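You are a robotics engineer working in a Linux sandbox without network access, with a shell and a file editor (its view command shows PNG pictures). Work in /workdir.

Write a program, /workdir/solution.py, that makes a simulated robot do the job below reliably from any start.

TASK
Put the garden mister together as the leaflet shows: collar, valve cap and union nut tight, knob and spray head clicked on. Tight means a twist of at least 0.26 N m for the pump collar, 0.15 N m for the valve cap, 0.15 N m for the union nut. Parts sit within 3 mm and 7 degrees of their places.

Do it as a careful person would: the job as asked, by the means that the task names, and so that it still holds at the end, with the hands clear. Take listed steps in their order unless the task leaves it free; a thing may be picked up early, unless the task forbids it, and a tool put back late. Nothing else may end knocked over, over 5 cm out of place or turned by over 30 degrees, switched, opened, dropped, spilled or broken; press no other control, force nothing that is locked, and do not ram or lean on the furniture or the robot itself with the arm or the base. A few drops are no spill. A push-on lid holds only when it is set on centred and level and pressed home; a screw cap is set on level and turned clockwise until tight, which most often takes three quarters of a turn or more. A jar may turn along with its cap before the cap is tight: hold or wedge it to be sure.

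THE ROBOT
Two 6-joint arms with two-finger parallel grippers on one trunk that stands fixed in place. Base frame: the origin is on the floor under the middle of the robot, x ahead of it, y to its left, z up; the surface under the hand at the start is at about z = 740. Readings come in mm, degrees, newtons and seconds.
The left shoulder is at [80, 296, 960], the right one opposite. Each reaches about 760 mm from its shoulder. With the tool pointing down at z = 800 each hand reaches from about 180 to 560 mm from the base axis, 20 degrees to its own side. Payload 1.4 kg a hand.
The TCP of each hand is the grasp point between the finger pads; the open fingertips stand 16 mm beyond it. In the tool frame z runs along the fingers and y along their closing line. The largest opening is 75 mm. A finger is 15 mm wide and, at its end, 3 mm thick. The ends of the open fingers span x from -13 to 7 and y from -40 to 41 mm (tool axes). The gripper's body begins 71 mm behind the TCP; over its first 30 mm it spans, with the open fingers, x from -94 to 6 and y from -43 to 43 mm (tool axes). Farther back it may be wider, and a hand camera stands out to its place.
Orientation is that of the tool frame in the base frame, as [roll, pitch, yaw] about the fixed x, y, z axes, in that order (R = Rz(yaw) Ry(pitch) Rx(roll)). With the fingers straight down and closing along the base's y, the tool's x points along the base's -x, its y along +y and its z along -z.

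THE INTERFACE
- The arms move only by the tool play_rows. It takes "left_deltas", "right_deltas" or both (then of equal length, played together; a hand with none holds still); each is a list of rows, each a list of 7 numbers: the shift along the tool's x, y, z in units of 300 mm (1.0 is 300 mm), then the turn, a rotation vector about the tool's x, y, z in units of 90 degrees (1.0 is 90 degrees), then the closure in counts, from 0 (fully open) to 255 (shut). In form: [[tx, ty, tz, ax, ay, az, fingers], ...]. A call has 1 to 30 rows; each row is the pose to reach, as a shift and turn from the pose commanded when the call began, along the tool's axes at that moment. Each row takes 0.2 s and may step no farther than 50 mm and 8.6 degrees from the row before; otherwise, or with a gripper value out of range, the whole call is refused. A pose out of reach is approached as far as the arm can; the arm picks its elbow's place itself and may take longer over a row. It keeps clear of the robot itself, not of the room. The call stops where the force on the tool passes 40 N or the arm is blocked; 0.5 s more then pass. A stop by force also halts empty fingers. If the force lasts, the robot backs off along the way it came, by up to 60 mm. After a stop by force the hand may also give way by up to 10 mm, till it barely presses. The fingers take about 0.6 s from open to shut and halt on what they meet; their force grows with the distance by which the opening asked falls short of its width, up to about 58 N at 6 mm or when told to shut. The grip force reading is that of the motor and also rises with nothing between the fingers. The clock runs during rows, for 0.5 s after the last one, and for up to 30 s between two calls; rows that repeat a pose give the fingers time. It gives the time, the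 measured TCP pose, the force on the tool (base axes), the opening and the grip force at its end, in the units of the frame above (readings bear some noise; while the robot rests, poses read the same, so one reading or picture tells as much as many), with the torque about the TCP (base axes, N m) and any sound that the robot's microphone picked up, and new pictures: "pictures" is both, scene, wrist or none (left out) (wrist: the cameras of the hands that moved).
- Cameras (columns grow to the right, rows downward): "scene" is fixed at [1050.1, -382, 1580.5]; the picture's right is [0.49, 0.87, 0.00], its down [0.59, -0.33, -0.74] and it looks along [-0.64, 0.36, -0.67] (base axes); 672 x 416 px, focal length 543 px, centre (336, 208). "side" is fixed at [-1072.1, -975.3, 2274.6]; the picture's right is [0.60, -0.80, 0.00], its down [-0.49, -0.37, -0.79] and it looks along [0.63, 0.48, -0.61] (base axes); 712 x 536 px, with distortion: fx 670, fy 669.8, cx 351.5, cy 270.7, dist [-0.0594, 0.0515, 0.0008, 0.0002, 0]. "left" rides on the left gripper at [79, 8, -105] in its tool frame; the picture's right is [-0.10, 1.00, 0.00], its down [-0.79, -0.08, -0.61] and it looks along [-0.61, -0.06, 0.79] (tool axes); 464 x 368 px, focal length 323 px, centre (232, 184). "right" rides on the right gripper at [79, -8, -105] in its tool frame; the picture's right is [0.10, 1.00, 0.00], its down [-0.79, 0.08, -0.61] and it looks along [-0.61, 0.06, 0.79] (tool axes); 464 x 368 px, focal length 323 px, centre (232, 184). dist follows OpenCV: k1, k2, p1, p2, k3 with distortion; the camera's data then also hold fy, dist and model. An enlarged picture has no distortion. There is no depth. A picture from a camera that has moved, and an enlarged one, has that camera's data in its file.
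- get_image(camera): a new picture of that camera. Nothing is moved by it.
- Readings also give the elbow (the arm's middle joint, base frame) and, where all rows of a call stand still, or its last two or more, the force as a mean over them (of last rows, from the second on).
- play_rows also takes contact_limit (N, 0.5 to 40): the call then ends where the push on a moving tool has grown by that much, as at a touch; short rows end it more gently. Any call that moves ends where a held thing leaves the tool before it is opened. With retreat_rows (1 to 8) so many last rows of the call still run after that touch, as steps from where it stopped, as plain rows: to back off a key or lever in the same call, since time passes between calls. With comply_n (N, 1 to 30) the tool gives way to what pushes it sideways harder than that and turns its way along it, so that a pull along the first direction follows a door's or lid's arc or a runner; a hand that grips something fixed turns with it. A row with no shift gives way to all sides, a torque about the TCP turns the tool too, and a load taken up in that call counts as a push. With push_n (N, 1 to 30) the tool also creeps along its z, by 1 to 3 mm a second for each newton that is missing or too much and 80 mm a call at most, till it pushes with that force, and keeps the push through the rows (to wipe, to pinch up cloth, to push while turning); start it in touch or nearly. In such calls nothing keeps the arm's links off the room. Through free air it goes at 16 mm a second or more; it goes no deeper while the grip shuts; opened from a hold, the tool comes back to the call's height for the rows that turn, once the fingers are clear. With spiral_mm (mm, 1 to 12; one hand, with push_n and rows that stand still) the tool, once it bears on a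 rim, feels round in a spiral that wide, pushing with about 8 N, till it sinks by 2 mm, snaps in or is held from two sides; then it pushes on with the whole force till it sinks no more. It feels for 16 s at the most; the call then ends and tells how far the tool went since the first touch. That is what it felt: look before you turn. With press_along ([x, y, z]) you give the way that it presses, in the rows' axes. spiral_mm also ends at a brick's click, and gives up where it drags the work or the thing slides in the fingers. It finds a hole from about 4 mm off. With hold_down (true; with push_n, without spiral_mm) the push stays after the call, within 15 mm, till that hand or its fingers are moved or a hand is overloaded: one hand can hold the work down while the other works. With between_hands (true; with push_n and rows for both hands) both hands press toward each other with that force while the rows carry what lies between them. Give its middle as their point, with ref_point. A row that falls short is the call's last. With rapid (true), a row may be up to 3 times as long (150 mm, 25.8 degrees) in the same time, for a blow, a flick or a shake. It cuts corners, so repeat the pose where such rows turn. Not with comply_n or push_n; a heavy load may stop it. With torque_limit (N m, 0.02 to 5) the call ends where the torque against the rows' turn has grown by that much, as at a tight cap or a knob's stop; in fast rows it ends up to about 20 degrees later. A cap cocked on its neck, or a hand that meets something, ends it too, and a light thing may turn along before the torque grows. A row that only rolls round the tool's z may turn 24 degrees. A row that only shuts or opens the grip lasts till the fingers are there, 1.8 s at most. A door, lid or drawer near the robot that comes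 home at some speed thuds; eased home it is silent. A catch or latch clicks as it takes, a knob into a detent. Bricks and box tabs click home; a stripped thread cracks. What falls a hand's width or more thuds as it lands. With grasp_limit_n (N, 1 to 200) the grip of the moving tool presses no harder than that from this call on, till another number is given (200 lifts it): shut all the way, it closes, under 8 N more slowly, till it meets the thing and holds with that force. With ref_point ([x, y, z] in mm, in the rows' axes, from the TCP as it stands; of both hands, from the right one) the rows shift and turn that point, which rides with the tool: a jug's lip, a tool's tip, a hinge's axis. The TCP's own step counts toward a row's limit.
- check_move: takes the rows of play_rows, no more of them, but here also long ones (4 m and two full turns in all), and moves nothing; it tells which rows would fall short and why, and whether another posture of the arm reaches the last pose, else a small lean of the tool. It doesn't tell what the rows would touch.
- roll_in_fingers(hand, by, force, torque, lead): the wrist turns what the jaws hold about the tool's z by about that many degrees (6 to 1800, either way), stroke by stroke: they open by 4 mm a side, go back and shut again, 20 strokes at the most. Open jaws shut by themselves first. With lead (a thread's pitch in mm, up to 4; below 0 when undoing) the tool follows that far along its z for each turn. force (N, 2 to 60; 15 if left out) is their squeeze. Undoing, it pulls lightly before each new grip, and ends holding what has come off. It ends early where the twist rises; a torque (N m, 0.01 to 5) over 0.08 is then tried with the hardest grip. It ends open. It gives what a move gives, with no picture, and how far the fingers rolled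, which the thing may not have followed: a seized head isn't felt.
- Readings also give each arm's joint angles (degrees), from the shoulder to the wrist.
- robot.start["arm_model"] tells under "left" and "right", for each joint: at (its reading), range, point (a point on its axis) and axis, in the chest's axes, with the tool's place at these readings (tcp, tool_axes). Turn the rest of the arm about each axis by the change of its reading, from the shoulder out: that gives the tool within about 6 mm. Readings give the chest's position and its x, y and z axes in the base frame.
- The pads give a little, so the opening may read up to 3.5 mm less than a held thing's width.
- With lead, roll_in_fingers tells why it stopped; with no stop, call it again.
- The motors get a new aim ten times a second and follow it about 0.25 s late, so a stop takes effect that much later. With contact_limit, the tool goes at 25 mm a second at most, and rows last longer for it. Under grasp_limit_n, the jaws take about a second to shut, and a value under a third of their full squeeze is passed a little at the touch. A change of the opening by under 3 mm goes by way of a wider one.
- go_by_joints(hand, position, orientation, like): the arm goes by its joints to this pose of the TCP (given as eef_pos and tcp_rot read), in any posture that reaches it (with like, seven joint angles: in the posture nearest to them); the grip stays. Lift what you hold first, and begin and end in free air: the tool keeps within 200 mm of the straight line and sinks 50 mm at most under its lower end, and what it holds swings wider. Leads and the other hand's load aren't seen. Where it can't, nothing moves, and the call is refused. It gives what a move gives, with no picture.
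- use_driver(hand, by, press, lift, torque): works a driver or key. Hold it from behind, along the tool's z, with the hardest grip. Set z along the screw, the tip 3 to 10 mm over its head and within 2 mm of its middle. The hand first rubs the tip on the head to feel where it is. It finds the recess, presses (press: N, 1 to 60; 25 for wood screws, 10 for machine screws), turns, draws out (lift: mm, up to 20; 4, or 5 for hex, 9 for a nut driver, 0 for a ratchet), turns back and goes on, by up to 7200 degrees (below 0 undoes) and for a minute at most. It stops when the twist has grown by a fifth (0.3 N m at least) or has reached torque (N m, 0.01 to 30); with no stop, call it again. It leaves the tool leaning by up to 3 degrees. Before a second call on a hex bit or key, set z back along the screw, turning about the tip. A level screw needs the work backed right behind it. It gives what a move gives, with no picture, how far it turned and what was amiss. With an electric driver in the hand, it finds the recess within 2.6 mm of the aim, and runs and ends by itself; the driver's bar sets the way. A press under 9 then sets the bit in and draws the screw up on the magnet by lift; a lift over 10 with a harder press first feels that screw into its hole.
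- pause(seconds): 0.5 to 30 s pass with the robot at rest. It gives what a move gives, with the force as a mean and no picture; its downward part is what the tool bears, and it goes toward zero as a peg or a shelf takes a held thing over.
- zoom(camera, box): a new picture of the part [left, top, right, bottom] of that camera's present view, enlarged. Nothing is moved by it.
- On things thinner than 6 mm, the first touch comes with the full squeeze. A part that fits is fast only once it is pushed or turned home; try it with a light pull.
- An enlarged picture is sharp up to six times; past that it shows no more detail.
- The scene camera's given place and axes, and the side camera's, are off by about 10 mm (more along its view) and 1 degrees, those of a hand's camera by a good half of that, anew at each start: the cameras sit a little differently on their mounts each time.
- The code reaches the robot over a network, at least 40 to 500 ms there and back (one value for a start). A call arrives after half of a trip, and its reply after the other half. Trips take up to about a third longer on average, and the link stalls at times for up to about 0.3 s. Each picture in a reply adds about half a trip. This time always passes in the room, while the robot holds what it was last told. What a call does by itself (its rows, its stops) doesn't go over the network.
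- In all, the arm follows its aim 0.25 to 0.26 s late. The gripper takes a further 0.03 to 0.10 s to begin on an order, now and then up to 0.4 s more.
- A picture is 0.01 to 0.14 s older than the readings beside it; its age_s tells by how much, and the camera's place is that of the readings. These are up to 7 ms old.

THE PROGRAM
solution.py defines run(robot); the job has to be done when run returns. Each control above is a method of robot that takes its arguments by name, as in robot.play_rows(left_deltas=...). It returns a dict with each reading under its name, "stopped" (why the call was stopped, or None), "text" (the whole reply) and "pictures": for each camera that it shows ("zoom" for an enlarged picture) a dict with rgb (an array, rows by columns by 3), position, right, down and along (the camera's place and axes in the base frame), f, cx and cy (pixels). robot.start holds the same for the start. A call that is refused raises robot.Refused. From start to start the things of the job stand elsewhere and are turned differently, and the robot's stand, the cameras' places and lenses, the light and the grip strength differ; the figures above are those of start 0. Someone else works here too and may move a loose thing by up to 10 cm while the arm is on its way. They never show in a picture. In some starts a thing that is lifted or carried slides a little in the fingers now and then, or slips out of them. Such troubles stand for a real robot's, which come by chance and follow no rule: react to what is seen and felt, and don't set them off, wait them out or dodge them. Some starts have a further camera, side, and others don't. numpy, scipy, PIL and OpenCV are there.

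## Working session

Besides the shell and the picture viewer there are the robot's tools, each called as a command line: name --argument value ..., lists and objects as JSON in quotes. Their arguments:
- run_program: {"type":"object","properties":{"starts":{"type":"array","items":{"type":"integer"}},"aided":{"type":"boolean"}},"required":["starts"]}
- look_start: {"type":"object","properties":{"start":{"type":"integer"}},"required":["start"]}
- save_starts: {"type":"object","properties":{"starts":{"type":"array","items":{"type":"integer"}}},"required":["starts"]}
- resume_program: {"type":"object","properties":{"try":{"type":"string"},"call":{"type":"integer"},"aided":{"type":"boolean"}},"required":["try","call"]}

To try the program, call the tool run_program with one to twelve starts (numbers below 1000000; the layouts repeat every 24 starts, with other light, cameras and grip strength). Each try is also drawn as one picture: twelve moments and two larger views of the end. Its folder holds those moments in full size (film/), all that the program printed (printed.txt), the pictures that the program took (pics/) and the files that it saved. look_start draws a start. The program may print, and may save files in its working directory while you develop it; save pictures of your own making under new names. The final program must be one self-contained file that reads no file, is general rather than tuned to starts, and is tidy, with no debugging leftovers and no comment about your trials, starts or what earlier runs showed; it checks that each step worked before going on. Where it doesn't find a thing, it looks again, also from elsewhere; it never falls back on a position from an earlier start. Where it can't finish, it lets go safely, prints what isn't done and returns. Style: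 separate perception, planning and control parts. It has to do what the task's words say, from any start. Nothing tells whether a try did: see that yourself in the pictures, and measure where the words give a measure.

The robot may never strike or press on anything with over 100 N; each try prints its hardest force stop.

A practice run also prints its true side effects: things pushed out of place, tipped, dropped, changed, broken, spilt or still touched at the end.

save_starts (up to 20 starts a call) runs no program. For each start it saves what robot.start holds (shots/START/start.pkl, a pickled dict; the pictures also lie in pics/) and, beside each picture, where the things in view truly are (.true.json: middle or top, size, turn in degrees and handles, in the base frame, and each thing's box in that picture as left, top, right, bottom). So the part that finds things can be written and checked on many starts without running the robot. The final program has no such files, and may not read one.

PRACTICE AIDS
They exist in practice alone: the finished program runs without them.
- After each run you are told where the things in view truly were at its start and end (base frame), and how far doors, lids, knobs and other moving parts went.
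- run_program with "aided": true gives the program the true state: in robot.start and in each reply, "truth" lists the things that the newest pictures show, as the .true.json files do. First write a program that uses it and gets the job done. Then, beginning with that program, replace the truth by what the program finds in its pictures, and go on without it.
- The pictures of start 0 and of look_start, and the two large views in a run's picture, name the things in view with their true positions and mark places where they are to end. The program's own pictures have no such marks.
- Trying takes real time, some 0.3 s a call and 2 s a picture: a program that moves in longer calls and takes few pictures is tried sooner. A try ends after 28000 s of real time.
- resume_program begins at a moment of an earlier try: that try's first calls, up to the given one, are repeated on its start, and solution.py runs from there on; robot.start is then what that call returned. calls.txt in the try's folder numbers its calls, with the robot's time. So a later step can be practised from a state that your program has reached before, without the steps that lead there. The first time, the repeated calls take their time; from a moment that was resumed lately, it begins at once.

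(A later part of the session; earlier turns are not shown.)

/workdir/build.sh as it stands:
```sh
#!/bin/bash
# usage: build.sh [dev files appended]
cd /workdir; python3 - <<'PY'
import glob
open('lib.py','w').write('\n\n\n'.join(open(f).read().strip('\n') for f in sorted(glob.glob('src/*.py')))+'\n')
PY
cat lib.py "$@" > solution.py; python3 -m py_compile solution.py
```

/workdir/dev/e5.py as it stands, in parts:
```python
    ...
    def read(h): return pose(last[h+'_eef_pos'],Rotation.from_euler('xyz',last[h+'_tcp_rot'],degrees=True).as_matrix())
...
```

```bash
cd /workdir; ./build.sh; cp -r src tmp/src_049; cmp solution.py lib.py && echo same; awk 'length>130' solution.py; python3 - <<'E'
import ast,re,collections
src=open('/workdir/solution.py').read(); tree=ast.parse(src)
words=collections.Counter(re.findall(r'[A-Za-z_]\w*',src))
for n in ast.walk(tree):
    names=[]
    if isinstance(n,(ast.FunctionDef,ast.ClassDef)): names=[n.name]
    elif isinstance(n,ast.Name) and isinstance(n.ctx,ast.Store): names=[n.id]
    elif isinstance(n,ast.Attribute) and isinstance(n.ctx,ast.Store): names=[n.attr]
    for x in names:
        if words[x]<2 and not x.startswith('__'): print('once',x,n.lineno)
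for f in ast.walk(tree):
    if isinstance(f,ast.FunctionDef):
        st={n.id for n in ast.walk(f) if isinstance(n,ast.Name) and isinstance(n.ctx,ast.Store)}|{a.arg for a in f.args.args}
        ld={n.id for n in ast.walk(f) if isinstance(n,ast.Name) and isinstance(n.ctx,ast.Load)}
        if st-ld-{'_','self'}: print('unused',f.name,st-ld)
E
diff tmp/solution_046.py solution.py | grep '^>' | cut -c1-135
```

```text
same
unused blocks {'eye', 'self'}
unused edges {'eye'}
unused edges {'eye', 'step', 'self'}
>     rng, climb = np.random.default_rng(int(1e6 * abs(start).sum())), ends[1, 2] - ends[0, 2]
>         least = 0.5 if kind is RISER else 0.39  # two upright lines in the background look much like a riser
>         for prior, least in [(prior, least)] + [(leaning_prior(kind, T), 0.56 * kind.clarity)] * (kind is not SPRING):
>             if not self.mover.loads[looker] and (from_here or self.face(looker, step.port)):
>     def shows(self, hand, step, above_seat):
>         """Whether a part is on the mister at all."""
>         return next(self.seats(hand, step, above_seat), None) is not None
> 
>     def make_room(self):
>         """Takes the watching arm away if the last move was cut short by it. Returns whether that was so."""
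>         if not self.link.crowded or len(self.lookers) < 2:
>             return False
>         self.mover.park(self.lookers.pop())
>         return True
> 
>     def bring(self, goal, **options):
>         try:
>             self.link.reach(self.hand, self.alignment.tool_for(goal), **options)
>         except Trouble:
>             if not self.make_room():
>                 raise
>             self.bring(goal, **options)
> 
>             self.bring(goal, step=8)
>         self.bring(goal, tolerance=0.7)
>         if self.make_room():
>             return self.sink(height)
>             raise Trouble("the other arm is in the way")
>             self.bring(self.above(self.top + 8), step=8, corrections=0)
>         self.unseen = set()                      # kinds that were set on the mister but do not show there
>         self.attempts = dict.fromkeys(KINDS, 0)
>         self.hand = HANDS[0]                     # the one that was last at work
>         self.takings = 0                         # how often the present part has been taken
> 
>     @property
>     def next_step(self):
>         return next((step for step in STEPS if step not in self.done), None)
>         if over_port and self.observer.shows(self.hand, step, step.set_on):
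>         load = self.observer.check_load(self.hand)
>         goal = CarryPlanner(self.scene, step).placing(self.hand, load) if load.final else None
>             self.put_down()
>     def put_down(self):
>         """Puts down what is held, if anything."""
>         if load := self.mover.loads[self.hand]:
>             step = next(step for step in STEPS if step.kind is load.kind)
>             goal = CarryPlanner(self.scene, step).putting_down(self.hand, load)
>             if goal is None:
>                 raise Trouble(f"there is no place to put the {load.kind.name} down")
>             self.fitter.put_down(self.hand, goal)
>         self.unseen.discard(kind)
>         self.unseen.add(kind)
> 
>     def check_below(self, step):
>         """The part under one that was lifted off again may have come along. If it turns up elsewhere, its step is open again."""
>         below = next((earlier for earlier in self.done[::-1] if earlier.port == step.port), None)
>         if not below or below.twist or below.kind in self.unseen or self.observer.shows(other(self.hand), below, 0):
>             return
>         self.put_down()
>         if self.observer.shows(self.hand, below, 0):
>             return
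>         if self.observer.search([below.kind], self.scene.tank[:3, 3], fallen=True):
>             self.unseen.add(below.kind)
>         else:
>             print(f"The {below.kind.name} has come off again.")
>             del self.scene.fitted[below.kind]
>             self.done.remove(below)
>     def recover(self, step, regrip):
>         """Notices a part that has left the fingers, and looks at the mister if that may have suffered or be to blame."""
>         if self.takings and step is self.next_step and step.kind not in self.scene.fitted:
>             self.check_below(step)
>         """Works at a step till it is done or an earlier one has to be done again."""
>         self.takings, self.scene.lost_at, troubled = 0, None, False
>         while (attempt := self.attempts[step.kind]) < ATTEMPTS:
>             self.attempts[step.kind] += 1
>                 if troubled:
>                     self.recover(step, regrip=attempt == ATTEMPTS // 2 + 1)
>                 while step is self.next_step:
>                 return self.put_down()
>                 troubled = True
>     def stand_down(self):
>         self.put_down()
>     job = Job(robot)
>         while job.next_step:
>             job.complete(job.next_step)
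>         job.stand_down()
>     unseen = [step.kind.name for step in job.done if step.kind in job.unseen]
>     if unseen:
>         print(f"Set on, but not seen to sit in place: {', '.join(unseen)}.")
>     if left:
>         print(f"Not done: {', '.join(left)}.")
>     elif not unseen:
>         print("The mister is put together.")
```

run_program --starts '[80,81,82,83,84,85]' --aided false

```text
start 80: the program ran to its end; ended at 1709 s after 1120 calls; force stops 0; side effects: none; picture: runs/049_start80/film.png
truly, at the start (base frame, mm): garden mister tank middle [509.0, -25.0, 811.0], turned -89.0 degrees; neck seal middle [400.0, 279.0, 748.0], turned -31.0 degrees; pump barrel middle [557.0, 331.0, 794.0], turned 144.0 degrees; pump plunger middle [568.0, 227.0, 811.0], turned -37.0 degrees; guide bush middle [626.0, 429.0, 752.0], turned 169.0 degrees; valve pin middle [457.0, -447.0, 763.0], turned -64.0 degrees; valve spring middle [274.0, 31.0, 750.0], turned 141.0 degrees; dip tube middle [525.0, -309.0, 802.0], turned -85.0 degrees; riser pipe middle [357.0, 16.0, 777.0], turned 151.0 degrees; pump collar middle [310.0, 304.0, 759.0], turned -168.0 degrees; pump knob middle [405.0, 368.0, 759.0], turned -102.0 degrees; valve cap middle [297.0, -326.0, 755.0], turned -92.0 degrees; union nut middle [407.0, -10.0, 753.0], turned -150.0 degrees; spray head middle [292.0, -69.0, 755.0], turned 101.0 degrees; parts tray middle [422.0, 281.0, 746.0], turned -91.0 degrees; parts tray middle [431.0, -388.0, 757.0], turned -85.0 degrees
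truly, at the end (base frame, mm): garden mister tank middle [499.0, -26.0, 811.0], turned -90.0 degrees; neck seal middle [499.0, -52.0, 882.0], turned -81.0 degrees; pump barrel middle [498.0, -52.0, 845.0], turned 121.0 degrees; pump plunger middle [498.0, -52.0, 866.0], turned -63.0 degrees; guide bush middle [499.0, -52.0, 899.0], turned 130.0 degrees; valve spring middle [499.0, -121.0, 873.0], turned 57.0 degrees; dip tube middle [499.0, 16.0, 824.0], turned -30.0 degrees; riser pipe middle [499.0, 16.0, 914.0], turned 163.0 degrees; pump collar middle [499.0, -53.0, 886.0], turned -9.0 degrees; pump knob middle [498.0, -52.0, 933.0], turned -128.0 degrees; valve cap middle [499.0, -121.0, 876.0], turned 170.0 degrees; union nut middle [500.0, 15.0, 878.0], turned -36.0 degrees; spray head middle [487.0, 16.0, 952.0], turned -90.0 degrees; parts tray middle [431.0, -388.0, 757.0], turned -85.0 degrees; parts tray middle [422.0, 281.0, 746.0], turned -91.0 degrees
Trouble: the guide bush is not where it was.
The mister is put together.

start 81: the program ran to its end; ended at 1689 s after 1134 calls; force stops 0; side effects: none; picture: runs/049_start81/film.png
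truly, at the start (base frame, mm): garden mister tank middle [528.0, 47.0, 811.0], turned -83.0 degrees; neck seal middle [348.0, 323.0, 748.0], turned -76.0 degrees; pump barrel middle [546.0, 236.0, 790.0], turned 126.0 degrees; pump plunger middle [399.0, 191.0, 808.0], turned -32.0 degrees; guide bush middle [372.0, 112.0, 752.0], turned -130.0 degrees; valve spring middle [313.0, 191.0, 750.0], turned -11.0 degrees; dip tube middle [591.0, -199.0, 802.0], turned -91.0 degrees; riser pipe middle [545.0, -326.0, 781.0], turned 139.0 degrees; pump collar middle [389.0, 454.0, 759.0], turned 78.0 degrees; pump knob middle [532.0, 564.0, 755.0], turned 102.0 degrees; valve cap middle [445.0, -158.0, 755.0], turned -73.0 degrees; union nut middle [379.0, -78.0, 753.0], turned -62.0 degrees; spray head middle [348.0, -326.0, 759.0], turned -176.0 degrees; parts tray middle [490.0, -267.0, 757.0], turned -91.0 degrees; parts tray middle [463.0, 417.0, 746.0], turned -91.0 degrees
truly, at the end (base frame, mm): garden mister tank middle [525.0, 50.0, 811.0], turned -89.0 degrees; neck seal middle [526.0, 24.0, 882.0], turned -156.0 degrees; pump barrel middle [527.0, 24.0, 845.0], turned 121.0 degrees; pump plunger middle [527.0, 24.0, 866.0], turned -60.0 degrees; guide bush middle [527.0, 24.0, 899.0], turned -91.0 degrees; valve spring middle [527.0, -44.0, 873.0], turned -99.0 degrees; riser pipe middle [525.0, 92.0, 914.0], turned -155.0 degrees; pump collar middle [526.0, 24.0, 886.0], turned -166.0 degrees; pump knob middle [527.0, 24.0, 933.0], turned 3.0 degrees; union nut middle [524.0, 92.0, 878.0], turned 127.0 degrees; spray head middle [512.0, 91.0, 952.0], turned -87.0 degrees; parts tray middle [463.0, 417.0, 746.0], turned -91.0 degrees; parts tray middle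 [496.0, -264.0, 757.0], turned -91.0 degrees
Trouble: the fingers did not close on the dip tube.
Trouble: the riser pipe is not where it was.
The mister is put together.

start 82: the program ran to its end; ended at 1912 s after 1058 calls; force stops 0; side effects: none; picture: runs/049_start82/film.png
truly, at the start (base frame, mm): garden mister tank middle [479.0, 29.0, 811.0], turned 155.0 degrees; neck seal middle [531.0, 433.0, 748.0], turned -101.0 degrees; pump barrel middle [628.0, 397.0, 794.0], turned -81.0 degrees; pump plunger middle [658.0, 77.0, 808.0], turned -132.0 degrees; guide bush middle [554.0, 363.0, 756.0], turned -75.0 degrees; valve pin middle [514.0, -130.0, 759.0], turned -147.0 degrees; valve spring middle [373.0, -137.0, 750.0], turned -29.0 degrees; dip tube middle [615.0, -229.0, 802.0], turned -88.0 degrees; riser pipe middle [457.0, -117.0, 777.0], turned 57.0 degrees; pump collar middle [491.0, 277.0, 759.0], turned 77.0 degrees; pump knob middle [785.0, 340.0, 755.0], turned 69.0 degrees; valve cap middle [663.0, -321.0, 755.0], turned 76.0 degrees; union nut middle [373.0, -220.0, 757.0], turned 35.0 degrees; spray head middle [554.0, -225.0, 759.0], turned -7.0 degrees; parts tray middle [518.0, -303.0, 757.0], turned -88.0 degrees; parts tray middle [523.0, 365.0, 746.0], turned -92.0 degrees
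truly, at the end (base frame, mm): garden mister tank middle [479.0, 18.0, 811.0], turned 137.0 degrees; neck seal middle [460.0, 36.0, 882.0], turned -122.0 degrees; pump barrel middle [460.0, 36.0, 845.0], turned -139.0 degrees; pump plunger middle [459.0, 37.0, 866.0], turned -164.0 degrees; guide bush middle [459.0, 36.0, 899.0], turned -128.0 degrees; valve pin middle [411.0, 83.0, 875.0], turned -128.0 degrees; valve spring middle [411.0, 83.0, 873.0], turned 2.0 degrees; dip tube middle [509.0, -11.0, 824.0], turned -84.0 degrees; riser pipe middle [509.0, -11.0, 914.0], turned 42.0 degrees; pump collar middle [460.0, 36.0, 886.0], turned -101.0 degrees; pump knob middle [459.0, 37.0, 933.0], turned 37.0 degrees; valve cap middle [411.0, 83.0, 876.0], turned -119.0 degrees; union nut middle [510.0, -10.0, 878.0], turned 175.0 degrees; spray head middle [518.0, -2.0, 952.0], turned 136.0 degrees; parts tray middle [523.0, 365.0, 746.0], turned -92.0 degrees; parts tray middle [518.0, -303.0, 757.0], turned -88.0 degrees
Trouble: the valve spring is not where it was.
The mister is put together.

start 83: the program ran to its end; ended at 1818 s after 1014 calls; force stops 0; side effects: none; picture: runs/049_start83/film.png
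truly, at the start (base frame, mm): garden mister tank middle [455.0, 101.0, 811.0], turned -93.0 degrees; neck seal middle [331.0, 174.0, 744.0], turned -27.0 degrees; pump barrel middle [586.0, 340.0, 794.0], turned -74.0 degrees; pump plunger middle [566.0, 237.0, 808.0], turned -27.0 degrees; guide bush middle [662.0, 63.0, 752.0], turned 160.0 degrees; valve pin middle [366.0, -319.0, 763.0], turned 85.0 degrees; valve spring middle [321.0, -147.0, 754.0], turned -68.0 degrees; dip tube middle [564.0, -150.0, 802.0], turned -87.0 degrees; riser pipe middle [352.0, -41.0, 777.0], turned -121.0 degrees; pump collar middle [379.0, 492.0, 759.0], turned -91.0 degrees; pump knob middle [307.0, 265.0, 755.0], turned 102.0 degrees; valve cap middle [373.0, -394.0, 751.0], turned 31.0 degrees; union nut middle [532.0, -305.0, 757.0], turned -27.0 degrees; spray head middle [629.0, -176.0, 759.0], turned 92.0 degrees; parts tray middle [468.0, -225.0, 757.0], turned -87.0 degrees; parts tray middle [485.0, 400.0, 746.0], turned -87.0 degrees
truly, at the end (base frame, mm): garden mister tank middle [458.0, 100.0, 811.0], turned -97.0 degrees; neck seal middle [455.0, 74.0, 882.0], turned 8.0 degrees; pump barrel middle [454.0, 73.0, 845.0], turned -141.0 degrees; pump plunger middle [455.0, 74.0, 866.0], turned -48.0 degrees; guide bush middle [455.0, 74.0, 899.0], turned 177.0 degrees; valve pin middle [447.0, 6.0, 875.0], turned 125.0 degrees; valve spring middle [447.0, 6.0, 873.0], turned -16.0 degrees; dip tube middle [462.0, 141.0, 824.0], turned -44.0 degrees; riser pipe middle [462.0, 141.0, 914.0], turned -101.0 degrees; pump collar middle [455.0, 74.0, 886.0], turned -61.0 degrees; pump knob middle [455.0, 74.0, 933.0], turned 9.0 degrees; valve cap middle [447.0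, 6.0, 876.0], turned -75.0 degrees; union nut middle [462.0, 142.0, 878.0], turned -168.0 degrees; spray head middle [449.0, 143.0, 952.0], turned -97.0 degrees; parts tray middle [485.0, 400.0, 746.0], turned -87.0 degrees; parts tray middle [468.0, -225.0, 757.0], turned -87.0 degrees
The mister is put together.

start 84: the program ran to its end; ended at 1854 s after 1300 calls; force stops 0; side effects: none; picture: runs/049_start84/film.png
truly, at the start (base frame, mm): garden mister tank middle [595.0, -7.0, 811.0], turned -61.0 degrees; neck seal middle [507.0, 401.0, 748.0], turned 43.0 degrees; pump barrel middle [824.0, 226.0, 790.0], turned -65.0 degrees; pump plunger middle [394.0, 29.0, 808.0], turned 16.0 degrees; guide bush middle [431.0, -103.0, 752.0], turned 11.0 degrees; valve pin middle [392.0, -392.0, 763.0], turned -89.0 degrees; valve spring middle [662.0, -359.0, 754.0], turned -147.0 degrees; dip tube middle [622.0, -249.0, 802.0], turned -87.0 degrees; riser pipe middle [637.0, -288.0, 781.0], turned 139.0 degrees; pump collar middle [417.0, 249.0, 759.0], turned 111.0 degrees; pump knob middle [403.0, 97.0, 755.0], turned -67.0 degrees; valve cap middle [510.0, -420.0, 755.0], turned 15.0 degrees; union nut middle [522.0, -231.0, 757.0], turned -107.0 degrees; spray head middle [496.0, -523.0, 755.0], turned 16.0 degrees; parts tray middle [526.0, -323.0, 757.0], turned -87.0 degrees
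truly, at the end (base frame, mm): garden mister tank middle [567.0, -19.0, 811.0], turned -71.0 degrees; neck seal middle [575.0, -44.0, 882.0], turned 23.0 degrees; pump barrel middle [575.0, -44.0, 845.0], turned -19.0 degrees; pump plunger middle [575.0, -44.0, 866.0], turned -7.0 degrees; guide bush middle [575.0, -44.0, 899.0], turned 11.0 degrees; valve pin middle [598.0, -108.0, 875.0], turned -34.0 degrees; valve spring middle [598.0, -108.0, 873.0], turned -135.0 degrees; dip tube middle [553.0, 20.0, 824.0], turned -67.0 degrees; riser pipe middle [553.0, 20.0, 914.0], turned 160.0 degrees; pump collar middle [576.0, -44.0, 886.0], turned -106.0 degrees; pump knob middle [575.0, -44.0, 933.0], turned -93.0 degrees; valve cap middle [598.0, -108.0, 876.0], turned -138.0 degrees; union nut middle [553.0, 20.0, 878.0], turned 103.0 degrees; spray head middle [541.0, 16.0, 952.0], turned -71.0 degrees; parts tray middle [526.0, -323.0, 757.0], turned -87.0 degrees; parts tray middle [527.0, 326.0, 746.0], turned -88.0 degrees
Trouble: the dip tube is stuck on its way in.
Trouble: the neck seal does not sit in its place.
The mister is put together.

start 85: the program ran to its end; ended at 2056 s after 1104 calls; force stops 0; side effects: none; picture: runs/049_start85/film.png
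truly, at the start (base frame, mm): garden mister tank middle [564.0, -28.0, 811.0], turned -92.0 degrees; neck seal middle [381.0, 15.0, 744.0], turned -163.0 degrees; pump barrel middle [502.0, 287.0, 794.0], turned -136.0 degrees; pump plunger middle [551.0, 206.0, 811.0], turned -123.0 degrees; guide bush middle [303.0, 233.0, 754.0], turned 144.0 degrees; valve pin middle [524.0, -256.0, 763.0], turned -79.0 degrees; valve spring middle [561.0, -346.0, 754.0], turned -45.0 degrees; dip tube middle [583.0, -268.0, 802.0], turned -85.0 degrees; riser pipe middle [390.0, -152.0, 777.0], turned 113.0 degrees; pump collar middle [372.0, 373.0, 759.0], turned 38.0 degrees; pump knob middle [702.0, 388.0, 755.0], turned 31.0 degrees; valve cap middle [426.0, -49.0, 751.0], turned 104.0 degrees; union nut middle [616.0, -442.0, 757.0], turned 106.0 degrees; spray head middle [365.0, -334.0, 759.0], turned 99.0 degrees; parts tray middle [489.0, -346.0, 757.0], turned -85.0 degrees; parts tray middle [485.0, 290.0, 746.0], turned -90.0 degrees
truly, at the end (base frame, mm): garden mister tank middle [535.0, -30.0, 811.0], turned -99.0 degrees; neck seal middle [531.0, -56.0, 882.0], turned -162.0 degrees; pump barrel middle [530.0, -56.0, 845.0], turned -160.0 degrees; pump plunger middle [531.0, -56.0, 866.0], turned -155.0 degrees; guide bush middle [531.0, -56.0, 899.0], turned 125.0 degrees; valve pin middle [521.0, -123.0, 875.0], turned -75.0 degrees; valve spring middle [521.0, -124.0, 873.0], turned -69.0 degrees; dip tube middle [541.0, 11.0, 824.0], turned -63.0 degrees; riser pipe middle [541.0, 11.0, 914.0], turned 130.0 degrees; pump collar middle [531.0, -56.0, 886.0], turned -121.0 degrees; pump knob middle [531.0, -56.0, 933.0], turned -7.0 degrees; valve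 cap middle [521.0, -123.0, 876.0], turned 177.0 degrees; union nut middle [542.0, 11.0, 878.0], turned -16.0 degrees; spray head middle [529.0, 13.0, 952.0], turned -100.0 degrees; parts tray middle [489.0, -346.0, 757.0], turned -85.0 degrees; parts tray middle [485.0, 290.0, 746.0], turned -90.0 degrees
Trouble: the left arm was stopped on its way.
The mister is put together.
```

```bash
cd /workdir; md5sum solution.py; wc -l solution.py; ls runs | tail -8
```

```text
d21fe1171e0ca7f2b567a5c9dcd519b7  solution.py
3077 solution.py
048_start30
048_start60
049_start80
049_start81
049_start82
049_start83
049_start84
049_start85
```

run_program --starts '[86,87,88,89]' --aided false

```text
start 86: the program ran to its end; ended at 1809 s after 1054 calls; force stops 0; side effects: none; picture: runs/050_start86/film.png
truly, at the start (base frame, mm): garden mister tank middle [513.0, 30.0, 811.0], turned 89.0 degrees; neck seal middle [335.0, 254.0, 748.0], turned -78.0 degrees; pump barrel middle [501.0, 437.0, 794.0], turned -6.0 degrees; pump plunger middle [511.0, 313.0, 811.0], turned -58.0 degrees; guide bush middle [300.0, -21.0, 752.0], turned -84.0 degrees; valve pin middle [475.0, -351.0, 763.0], turned 50.0 degrees; valve spring middle [448.0, -141.0, 750.0], turned -93.0 degrees; dip tube middle [535.0, -220.0, 802.0], turned -90.0 degrees; riser pipe middle [249.0, -377.0, 777.0], turned 120.0 degrees; pump collar middle [345.0, 370.0, 759.0], turned -78.0 degrees; pump knob middle [284.0, 447.0, 759.0], turned 119.0 degrees; valve cap middle [454.0, -278.0, 755.0], turned -36.0 degrees; union nut middle [542.0, -266.0, 757.0], turned -166.0 degrees; spray head middle [284.0, -469.0, 755.0], turned -119.0 degrees; parts tray middle [435.0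, -290.0, 757.0], turned -90.0 degrees; parts tray middle [435.0, 340.0, 746.0], turned -90.0 degrees
truly, at the end (base frame, mm): garden mister tank middle [520.0, 32.0, 811.0], turned 84.0 degrees; neck seal middle [523.0, 57.0, 882.0], turned -73.0 degrees; pump barrel middle [523.0, 57.0, 845.0], turned -51.0 degrees; pump plunger middle [523.0, 58.0, 866.0], turned -87.0 degrees; guide bush middle [523.0, 57.0, 899.0], turned -37.0 degrees; valve pin middle [529.0, 125.0, 875.0], turned 74.0 degrees; valve spring middle [529.0, 125.0, 873.0], turned -98.0 degrees; riser pipe middle [516.0, -10.0, 914.0], turned -120.0 degrees; pump collar middle [523.0, 58.0, 886.0], turned 14.0 degrees; pump knob middle [523.0, 58.0, 933.0], turned -3.0 degrees; valve cap middle [529.0, 125.0, 876.0], turned 129.0 degrees; union nut middle [516.0, -10.0, 878.0], turned -21.0 degrees; spray head middle [528.0, -12.0, 952.0], turned 85.0 degrees; parts tray middle [435.0, 340.0, 746.0], turned -90.0 degrees; parts tray middle [435.0, -290.0, 757.0], turned -90.0 degrees
The mister is put together.

start 87: the program ran to its end; ended at 1918 s after 1213 calls; force stops 0; side effects: none; picture: runs/050_start87/film.png
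truly, at the start (base frame, mm): garden mister tank middle [485.0, 2.0, 811.0], turned 139.0 degrees; neck seal middle [282.0, -110.0, 744.0], turned -105.0 degrees; pump barrel middle [448.0, 308.0, 794.0], turned 124.0 degrees; pump plunger middle [504.0, 416.0, 811.0], turned 4.0 degrees; guide bush middle [270.0, 40.0, 752.0], turned 51.0 degrees; valve pin middle [436.0, -430.0, 763.0], turned -91.0 degrees; valve spring middle [421.0, -232.0, 754.0], turned -124.0 degrees; dip tube middle [535.0, -270.0, 802.0], turned -90.0 degrees; riser pipe middle [527.0, -186.0, 777.0], turned 34.0 degrees; pump collar middle [338.0, 303.0, 759.0], turned 90.0 degrees; pump knob middle [338.0, 407.0, 759.0], turned -136.0 degrees; valve cap middle [446.0, -498.0, 751.0], turned -147.0 degrees; union nut middle [356.0, -531.0, 753.0], turned -156.0 degrees; spray head middle [249.0, -287.0, 749.0], turned -129.0 degrees; parts tray middle [435.0, -340.0, 757.0], turned -90.0 degrees; parts tray middle [426.0, 308.0, 746.0], turned -94.0 degrees
truly, at the end (base frame, mm): garden mister tank middle [493.0, 8.0, 811.0], turned 113.0 degrees; neck seal middle [482.0, 32.0, 882.0], turned -141.0 degrees; pump barrel middle [482.0, 32.0, 845.0], turned 61.0 degrees; pump plunger middle [482.0, 32.0, 866.0], turned -69.0 degrees; guide bush middle [482.0, 32.0, 899.0], turned 52.0 degrees; valve pin middle [456.0, 94.0, 875.0], turned -42.0 degrees; valve spring middle [455.0, 94.0, 873.0], turned 133.0 degrees; dip tube middle [509.0, -30.0, 824.0], turned -101.0 degrees; riser pipe middle [509.0, -30.0, 914.0], turned 22.0 degrees; pump collar middle [483.0, 32.0, 886.0], turned -121.0 degrees; pump knob middle [482.0, 32.0, 933.0], turned 123.0 degrees; valve cap middle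 [456.0, 95.0, 876.0], turned 100.0 degrees; union nut middle [510.0, -30.0, 878.0], turned 35.0 degrees; spray head middle [521.0, -25.0, 952.0], turned 114.0 degrees; parts tray middle [435.0, -340.0, 757.0], turned -90.0 degrees; parts tray middle [426.0, 308.0, 746.0], turned -94.0 degrees
The mister is put together.

start 88: the program ran to its end; ended at 1285 s after 785 calls; force stops 0; side effects: none; picture: runs/050_start88/film.png
truly, at the start (base frame, mm): garden mister tank middle [462.0, 36.0, 811.0], turned -167.0 degrees; neck seal middle [621.0, 446.0, 744.0], turned 15.0 degrees; pump barrel middle [473.0, 427.0, 794.0], turned 151.0 degrees; pump plunger middle [409.0, 228.0, 808.0], turned -107.0 degrees; guide bush middle [506.0, 198.0, 752.0], turned 81.0 degrees; valve pin middle [292.0, -58.0, 759.0], turned -165.0 degrees; valve spring middle [329.0, -82.0, 750.0], turned 86.0 degrees; dip tube middle [530.0, -207.0, 802.0], turned -86.0 degrees; riser pipe middle [434.0, 181.0, 777.0], turned 147.0 degrees; pump collar middle [344.0, 407.0, 759.0], turned -107.0 degrees; pump knob middle [382.0, 572.0, 755.0], turned -125.0 degrees; valve cap middle [514.0, -99.0, 751.0], turned 169.0 degrees; union nut middle [521.0, -314.0, 757.0], turned -128.0 degrees; spray head middle [577.0, -350.0, 759.0], turned -160.0 degrees; parts tray middle [433.0, 393.0, 746.0], turned -79.0 degrees; parts tray middle [435.0, -284.0, 757.0], turned -86.0 degrees
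truly, at the end (base frame, mm): garden mister tank middle [464.0, 26.0, 811.0], turned -171.0 degrees; neck seal middle [438.0, 21.0, 882.0], turned -64.0 degrees; pump barrel middle [438.0, 21.0, 845.0], turned 95.0 degrees; pump plunger middle [438.0, 21.0, 867.0], turned -127.0 degrees; guide bush middle [524.0, 177.0, 752.0], turned 73.0 degrees; valve pin middle [371.0, 10.0, 875.0], turned -151.0 degrees; dip tube middle [505.0, 32.0, 824.0], turned -30.0 degrees; riser pipe middle [505.0, 32.0, 914.0], turned 145.0 degrees; pump collar middle [344.0, 407.0, 759.0], turned -107.0 degrees; pump knob middle [382.0, 572.0, 755.0], turned -125.0 degrees; valve cap middle [371.0, 10.0, 876.0], turned -9.0 degrees; union nut middle [505.0, 33.0, 878.0], turned 76.0 degrees; spray head middle [577.0, -350.0, 759.0], turned -160.0 degrees; parts tray middle [433.0, 393.0, 746.0], turned -79.0 degrees; parts tray middle [435.0, -284.0, 757.0], turned -86.0 degrees
Trouble: the pump barrel is not where it was.
Trouble: the right arm was stopped on its way.
Trouble: the right arm was stopped on its way.
Trouble: the right arm was stopped on its way.
Trouble: the right arm was stopped on its way.
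Trouble: the right arm was stopped on its way.
Trouble: the right arm was stopped on its way.
Trouble: the right arm was stopped on its way.
Trouble: the right arm was stopped on its way.
Trouble: the right arm was stopped on its way.
Trouble: the right arm was stopped on its way.
Trouble: the right arm was stopped on its way.
Trouble: the right arm was stopped on its way.
Giving up: the guide bush could not be fitted.
Not done: guide bush, pump collar, spray head, pump knob.

start 89: the program ran to its end; ended at 1974 s after 1358 calls; force stops 5, the hardest at 40 N; side effects: none; picture: runs/050_start89/film.png
truly, at the start (base frame, mm): garden mister tank middle [473.0, 33.0, 811.0], turned -5.0 degrees; neck seal middle [362.0, 271.0, 748.0], turned 83.0 degrees; pump barrel middle [327.0, 388.0, 794.0], turned -164.0 degrees; pump plunger middle [711.0, 229.0, 808.0], turned -157.0 degrees; guide bush middle [289.0, 26.0, 752.0], turned -33.0 degrees; valve pin middle [483.0, -336.0, 763.0], turned 72.0 degrees; valve spring middle [534.0, -343.0, 754.0], turned -58.0 degrees; dip tube middle [522.0, -278.0, 802.0], turned -86.0 degrees; riser pipe middle [330.0, -83.0, 777.0], turned 65.0 degrees; pump collar middle [464.0, 204.0, 759.0], turned 21.0 degrees; pump knob middle [253.0, 182.0, 755.0], turned 8.0 degrees; valve cap middle [576.0, -422.0, 755.0], turned -60.0 degrees; union nut middle [570.0, -297.0, 757.0], turned 152.0 degrees; spray head middle [613.0, -109.0, 755.0], turned 30.0 degrees; parts tray middle [427.0, -356.0, 757.0], turned -86.0 degrees; parts tray middle [435.0, 290.0, 746.0], turned -90.0 degrees
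truly, at the end (base frame, mm): garden mister tank middle [489.0, 28.0, 811.0], turned -28.0 degrees; neck seal middle [512.0, 16.0, 882.0], turned -37.0 degrees; pump barrel middle [512.0, 16.0, 845.0], turned 108.0 degrees; pump plunger middle [512.0, 16.0, 866.0], turned 124.0 degrees; guide bush middle [512.0, 17.0, 899.0], turned -20.0 degrees; valve pin middle [572.0, -15.0, 875.0], turned 61.0 degrees; valve spring middle [572.0, -16.0, 873.0], turned -45.0 degrees; dip tube middle [452.0, 48.0, 824.0], turned -32.0 degrees; riser pipe middle [452.0, 48.0, 914.0], turned 47.0 degrees; pump collar middle [512.0, 16.0, 886.0], turned -158.0 degrees; pump knob middle [512.0, 16.0, 933.0], turned -40.0 degrees; valve cap middle [572.0, -16.0, 876.0], turned 126.0 degrees; union nut middle [452.0, 48.0, 878.0], turned -26.0 degrees; spray head middle [446.0, 37.0, 952.0], turned -28.0 degrees; parts tray middle [427.0, -356.0, 757.0], turned -86.0 degrees; parts tray middle [435.0, 290.0, 746.0], turned -90.0 degrees
Trouble: the tank does not show where it was.
Trouble: the right arm was stopped.
Trouble: the right arm was stopped.
Trouble: the spray head is not where it was.
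The mister is put together.
```

```bash
cd /workdir; md5sum solution.py; ls runs/050_start88 runs/050_start89; tail -30 runs/050_start88/calls.txt | cut -c1-260; grep -i -n "stop" runs/050_start89/calls.txt | cut -c1-260 | head -20
```

```text
d21fe1171e0ca7f2b567a5c9dcd519b7  solution.py
runs/050_start88:
calls.txt
film
film.png
pics
printed.txt
solution.py

runs/050_start89:
calls.txt
film
film.png
pics
printed.txt
solution.py
756 1220.2 s play_rows
757 1222.9 s play_rows
758 1224.4 s play_rows
759 1227.1 s play_rows
760 1228.6 s play_rows
761 1231.5 s play_rows
762 1233.0 s play_rows
763 1235.9 s play_rows
764 1237.3 s play_rows
765 1240.2 s play_rows
766 1241.7 s play_rows
767 1244.6 s play_rows
768 1246.1 s play_rows
769 1249.0 s play_rows
770 1250.6 s play_rows
771 1253.6 s play_rows
772 1255.0 s play_rows
773 1257.9 s play_rows
774 1263.1 s play_rows
775 1263.2 s zoom
776 1265.2 s play_rows
777 1266.3 s play_rows
778 1267.3 s play_rows
779 1269.7 s play_rows
780 1271.2 s play_rows
781 1272.5 s play_rows
782 1274.3 s play_rows
783 1274.5 s zoom
784 1278.9 s play_rows
785 1284.5 s play_rows
```

View /workdir/runs/050_start88/film.png

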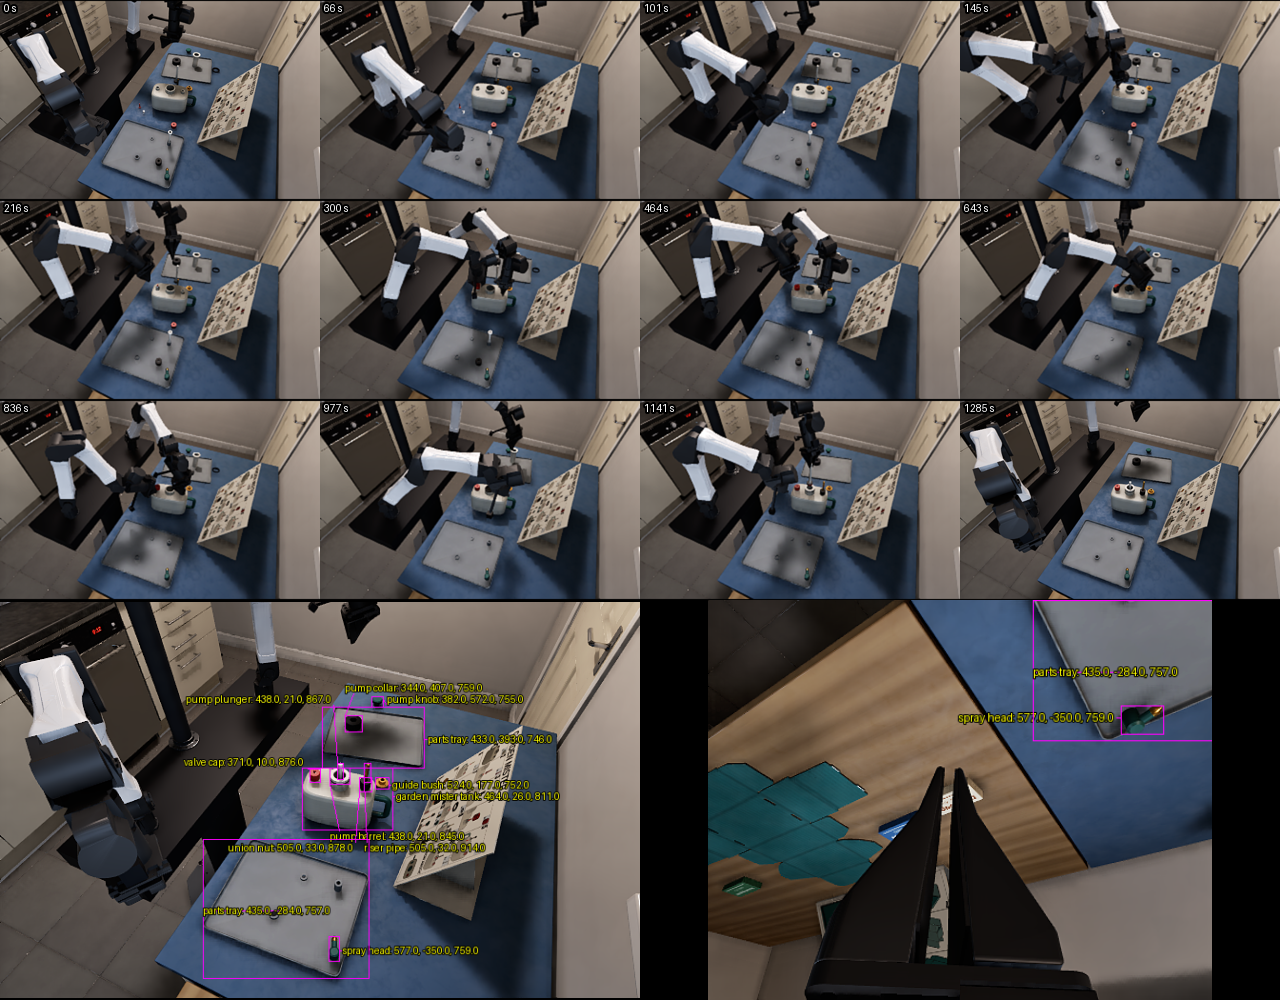

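View /workdir/runs/049_start81/film.png

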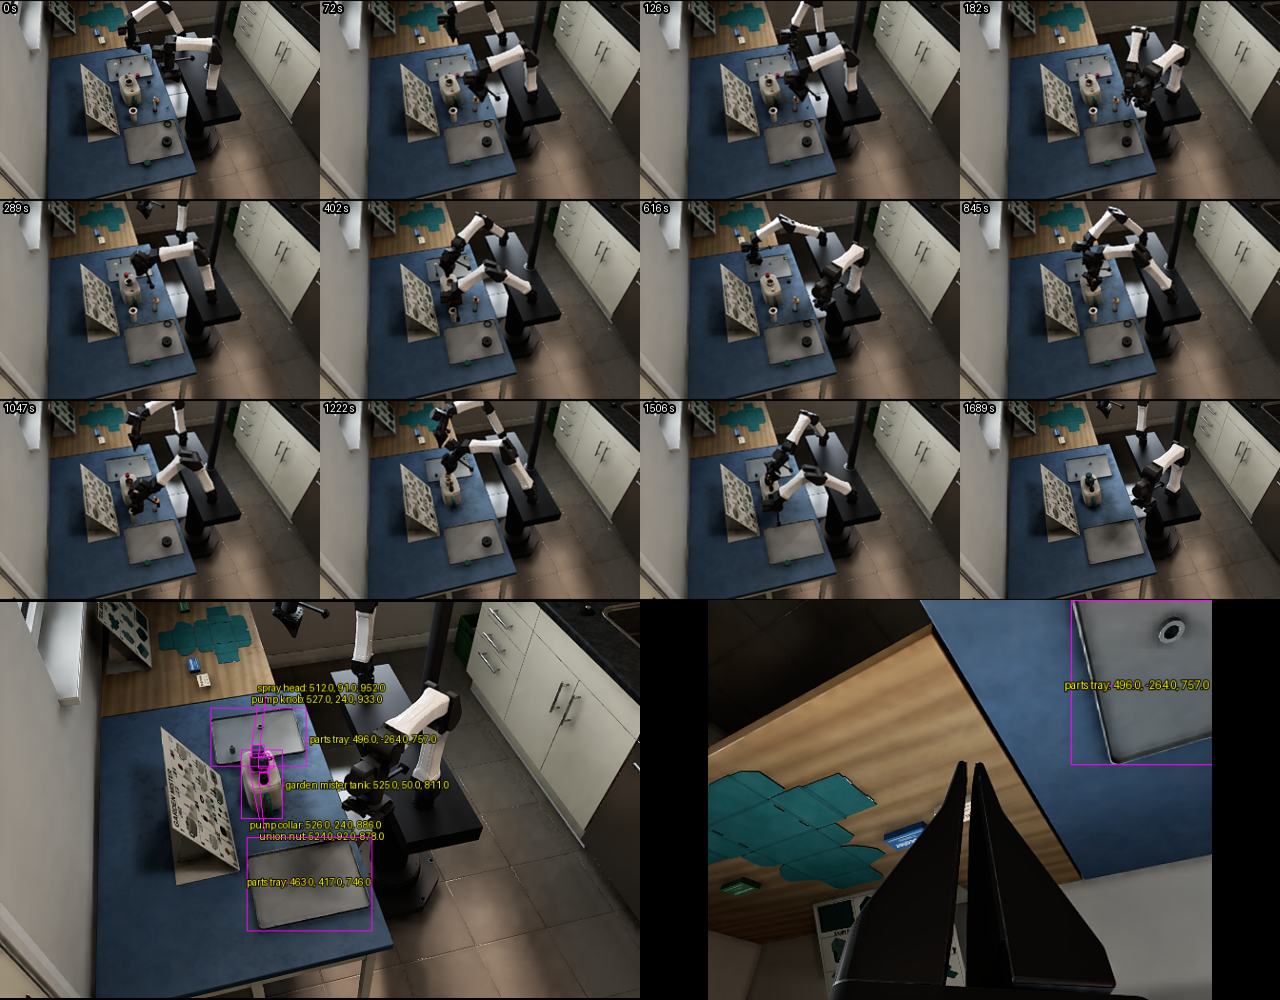

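View /workdir/runs/050_start89/film.png

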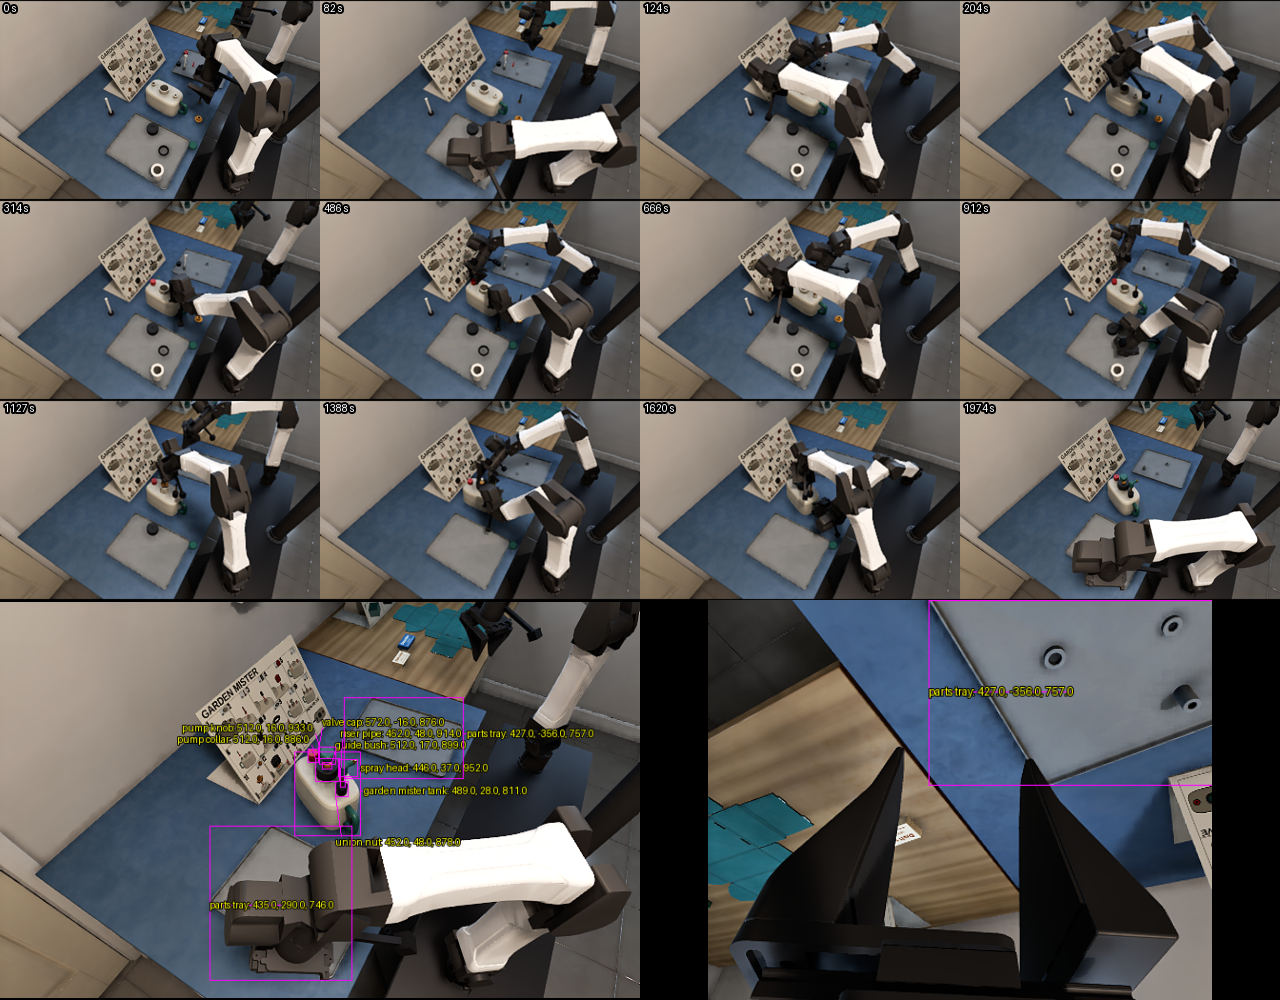

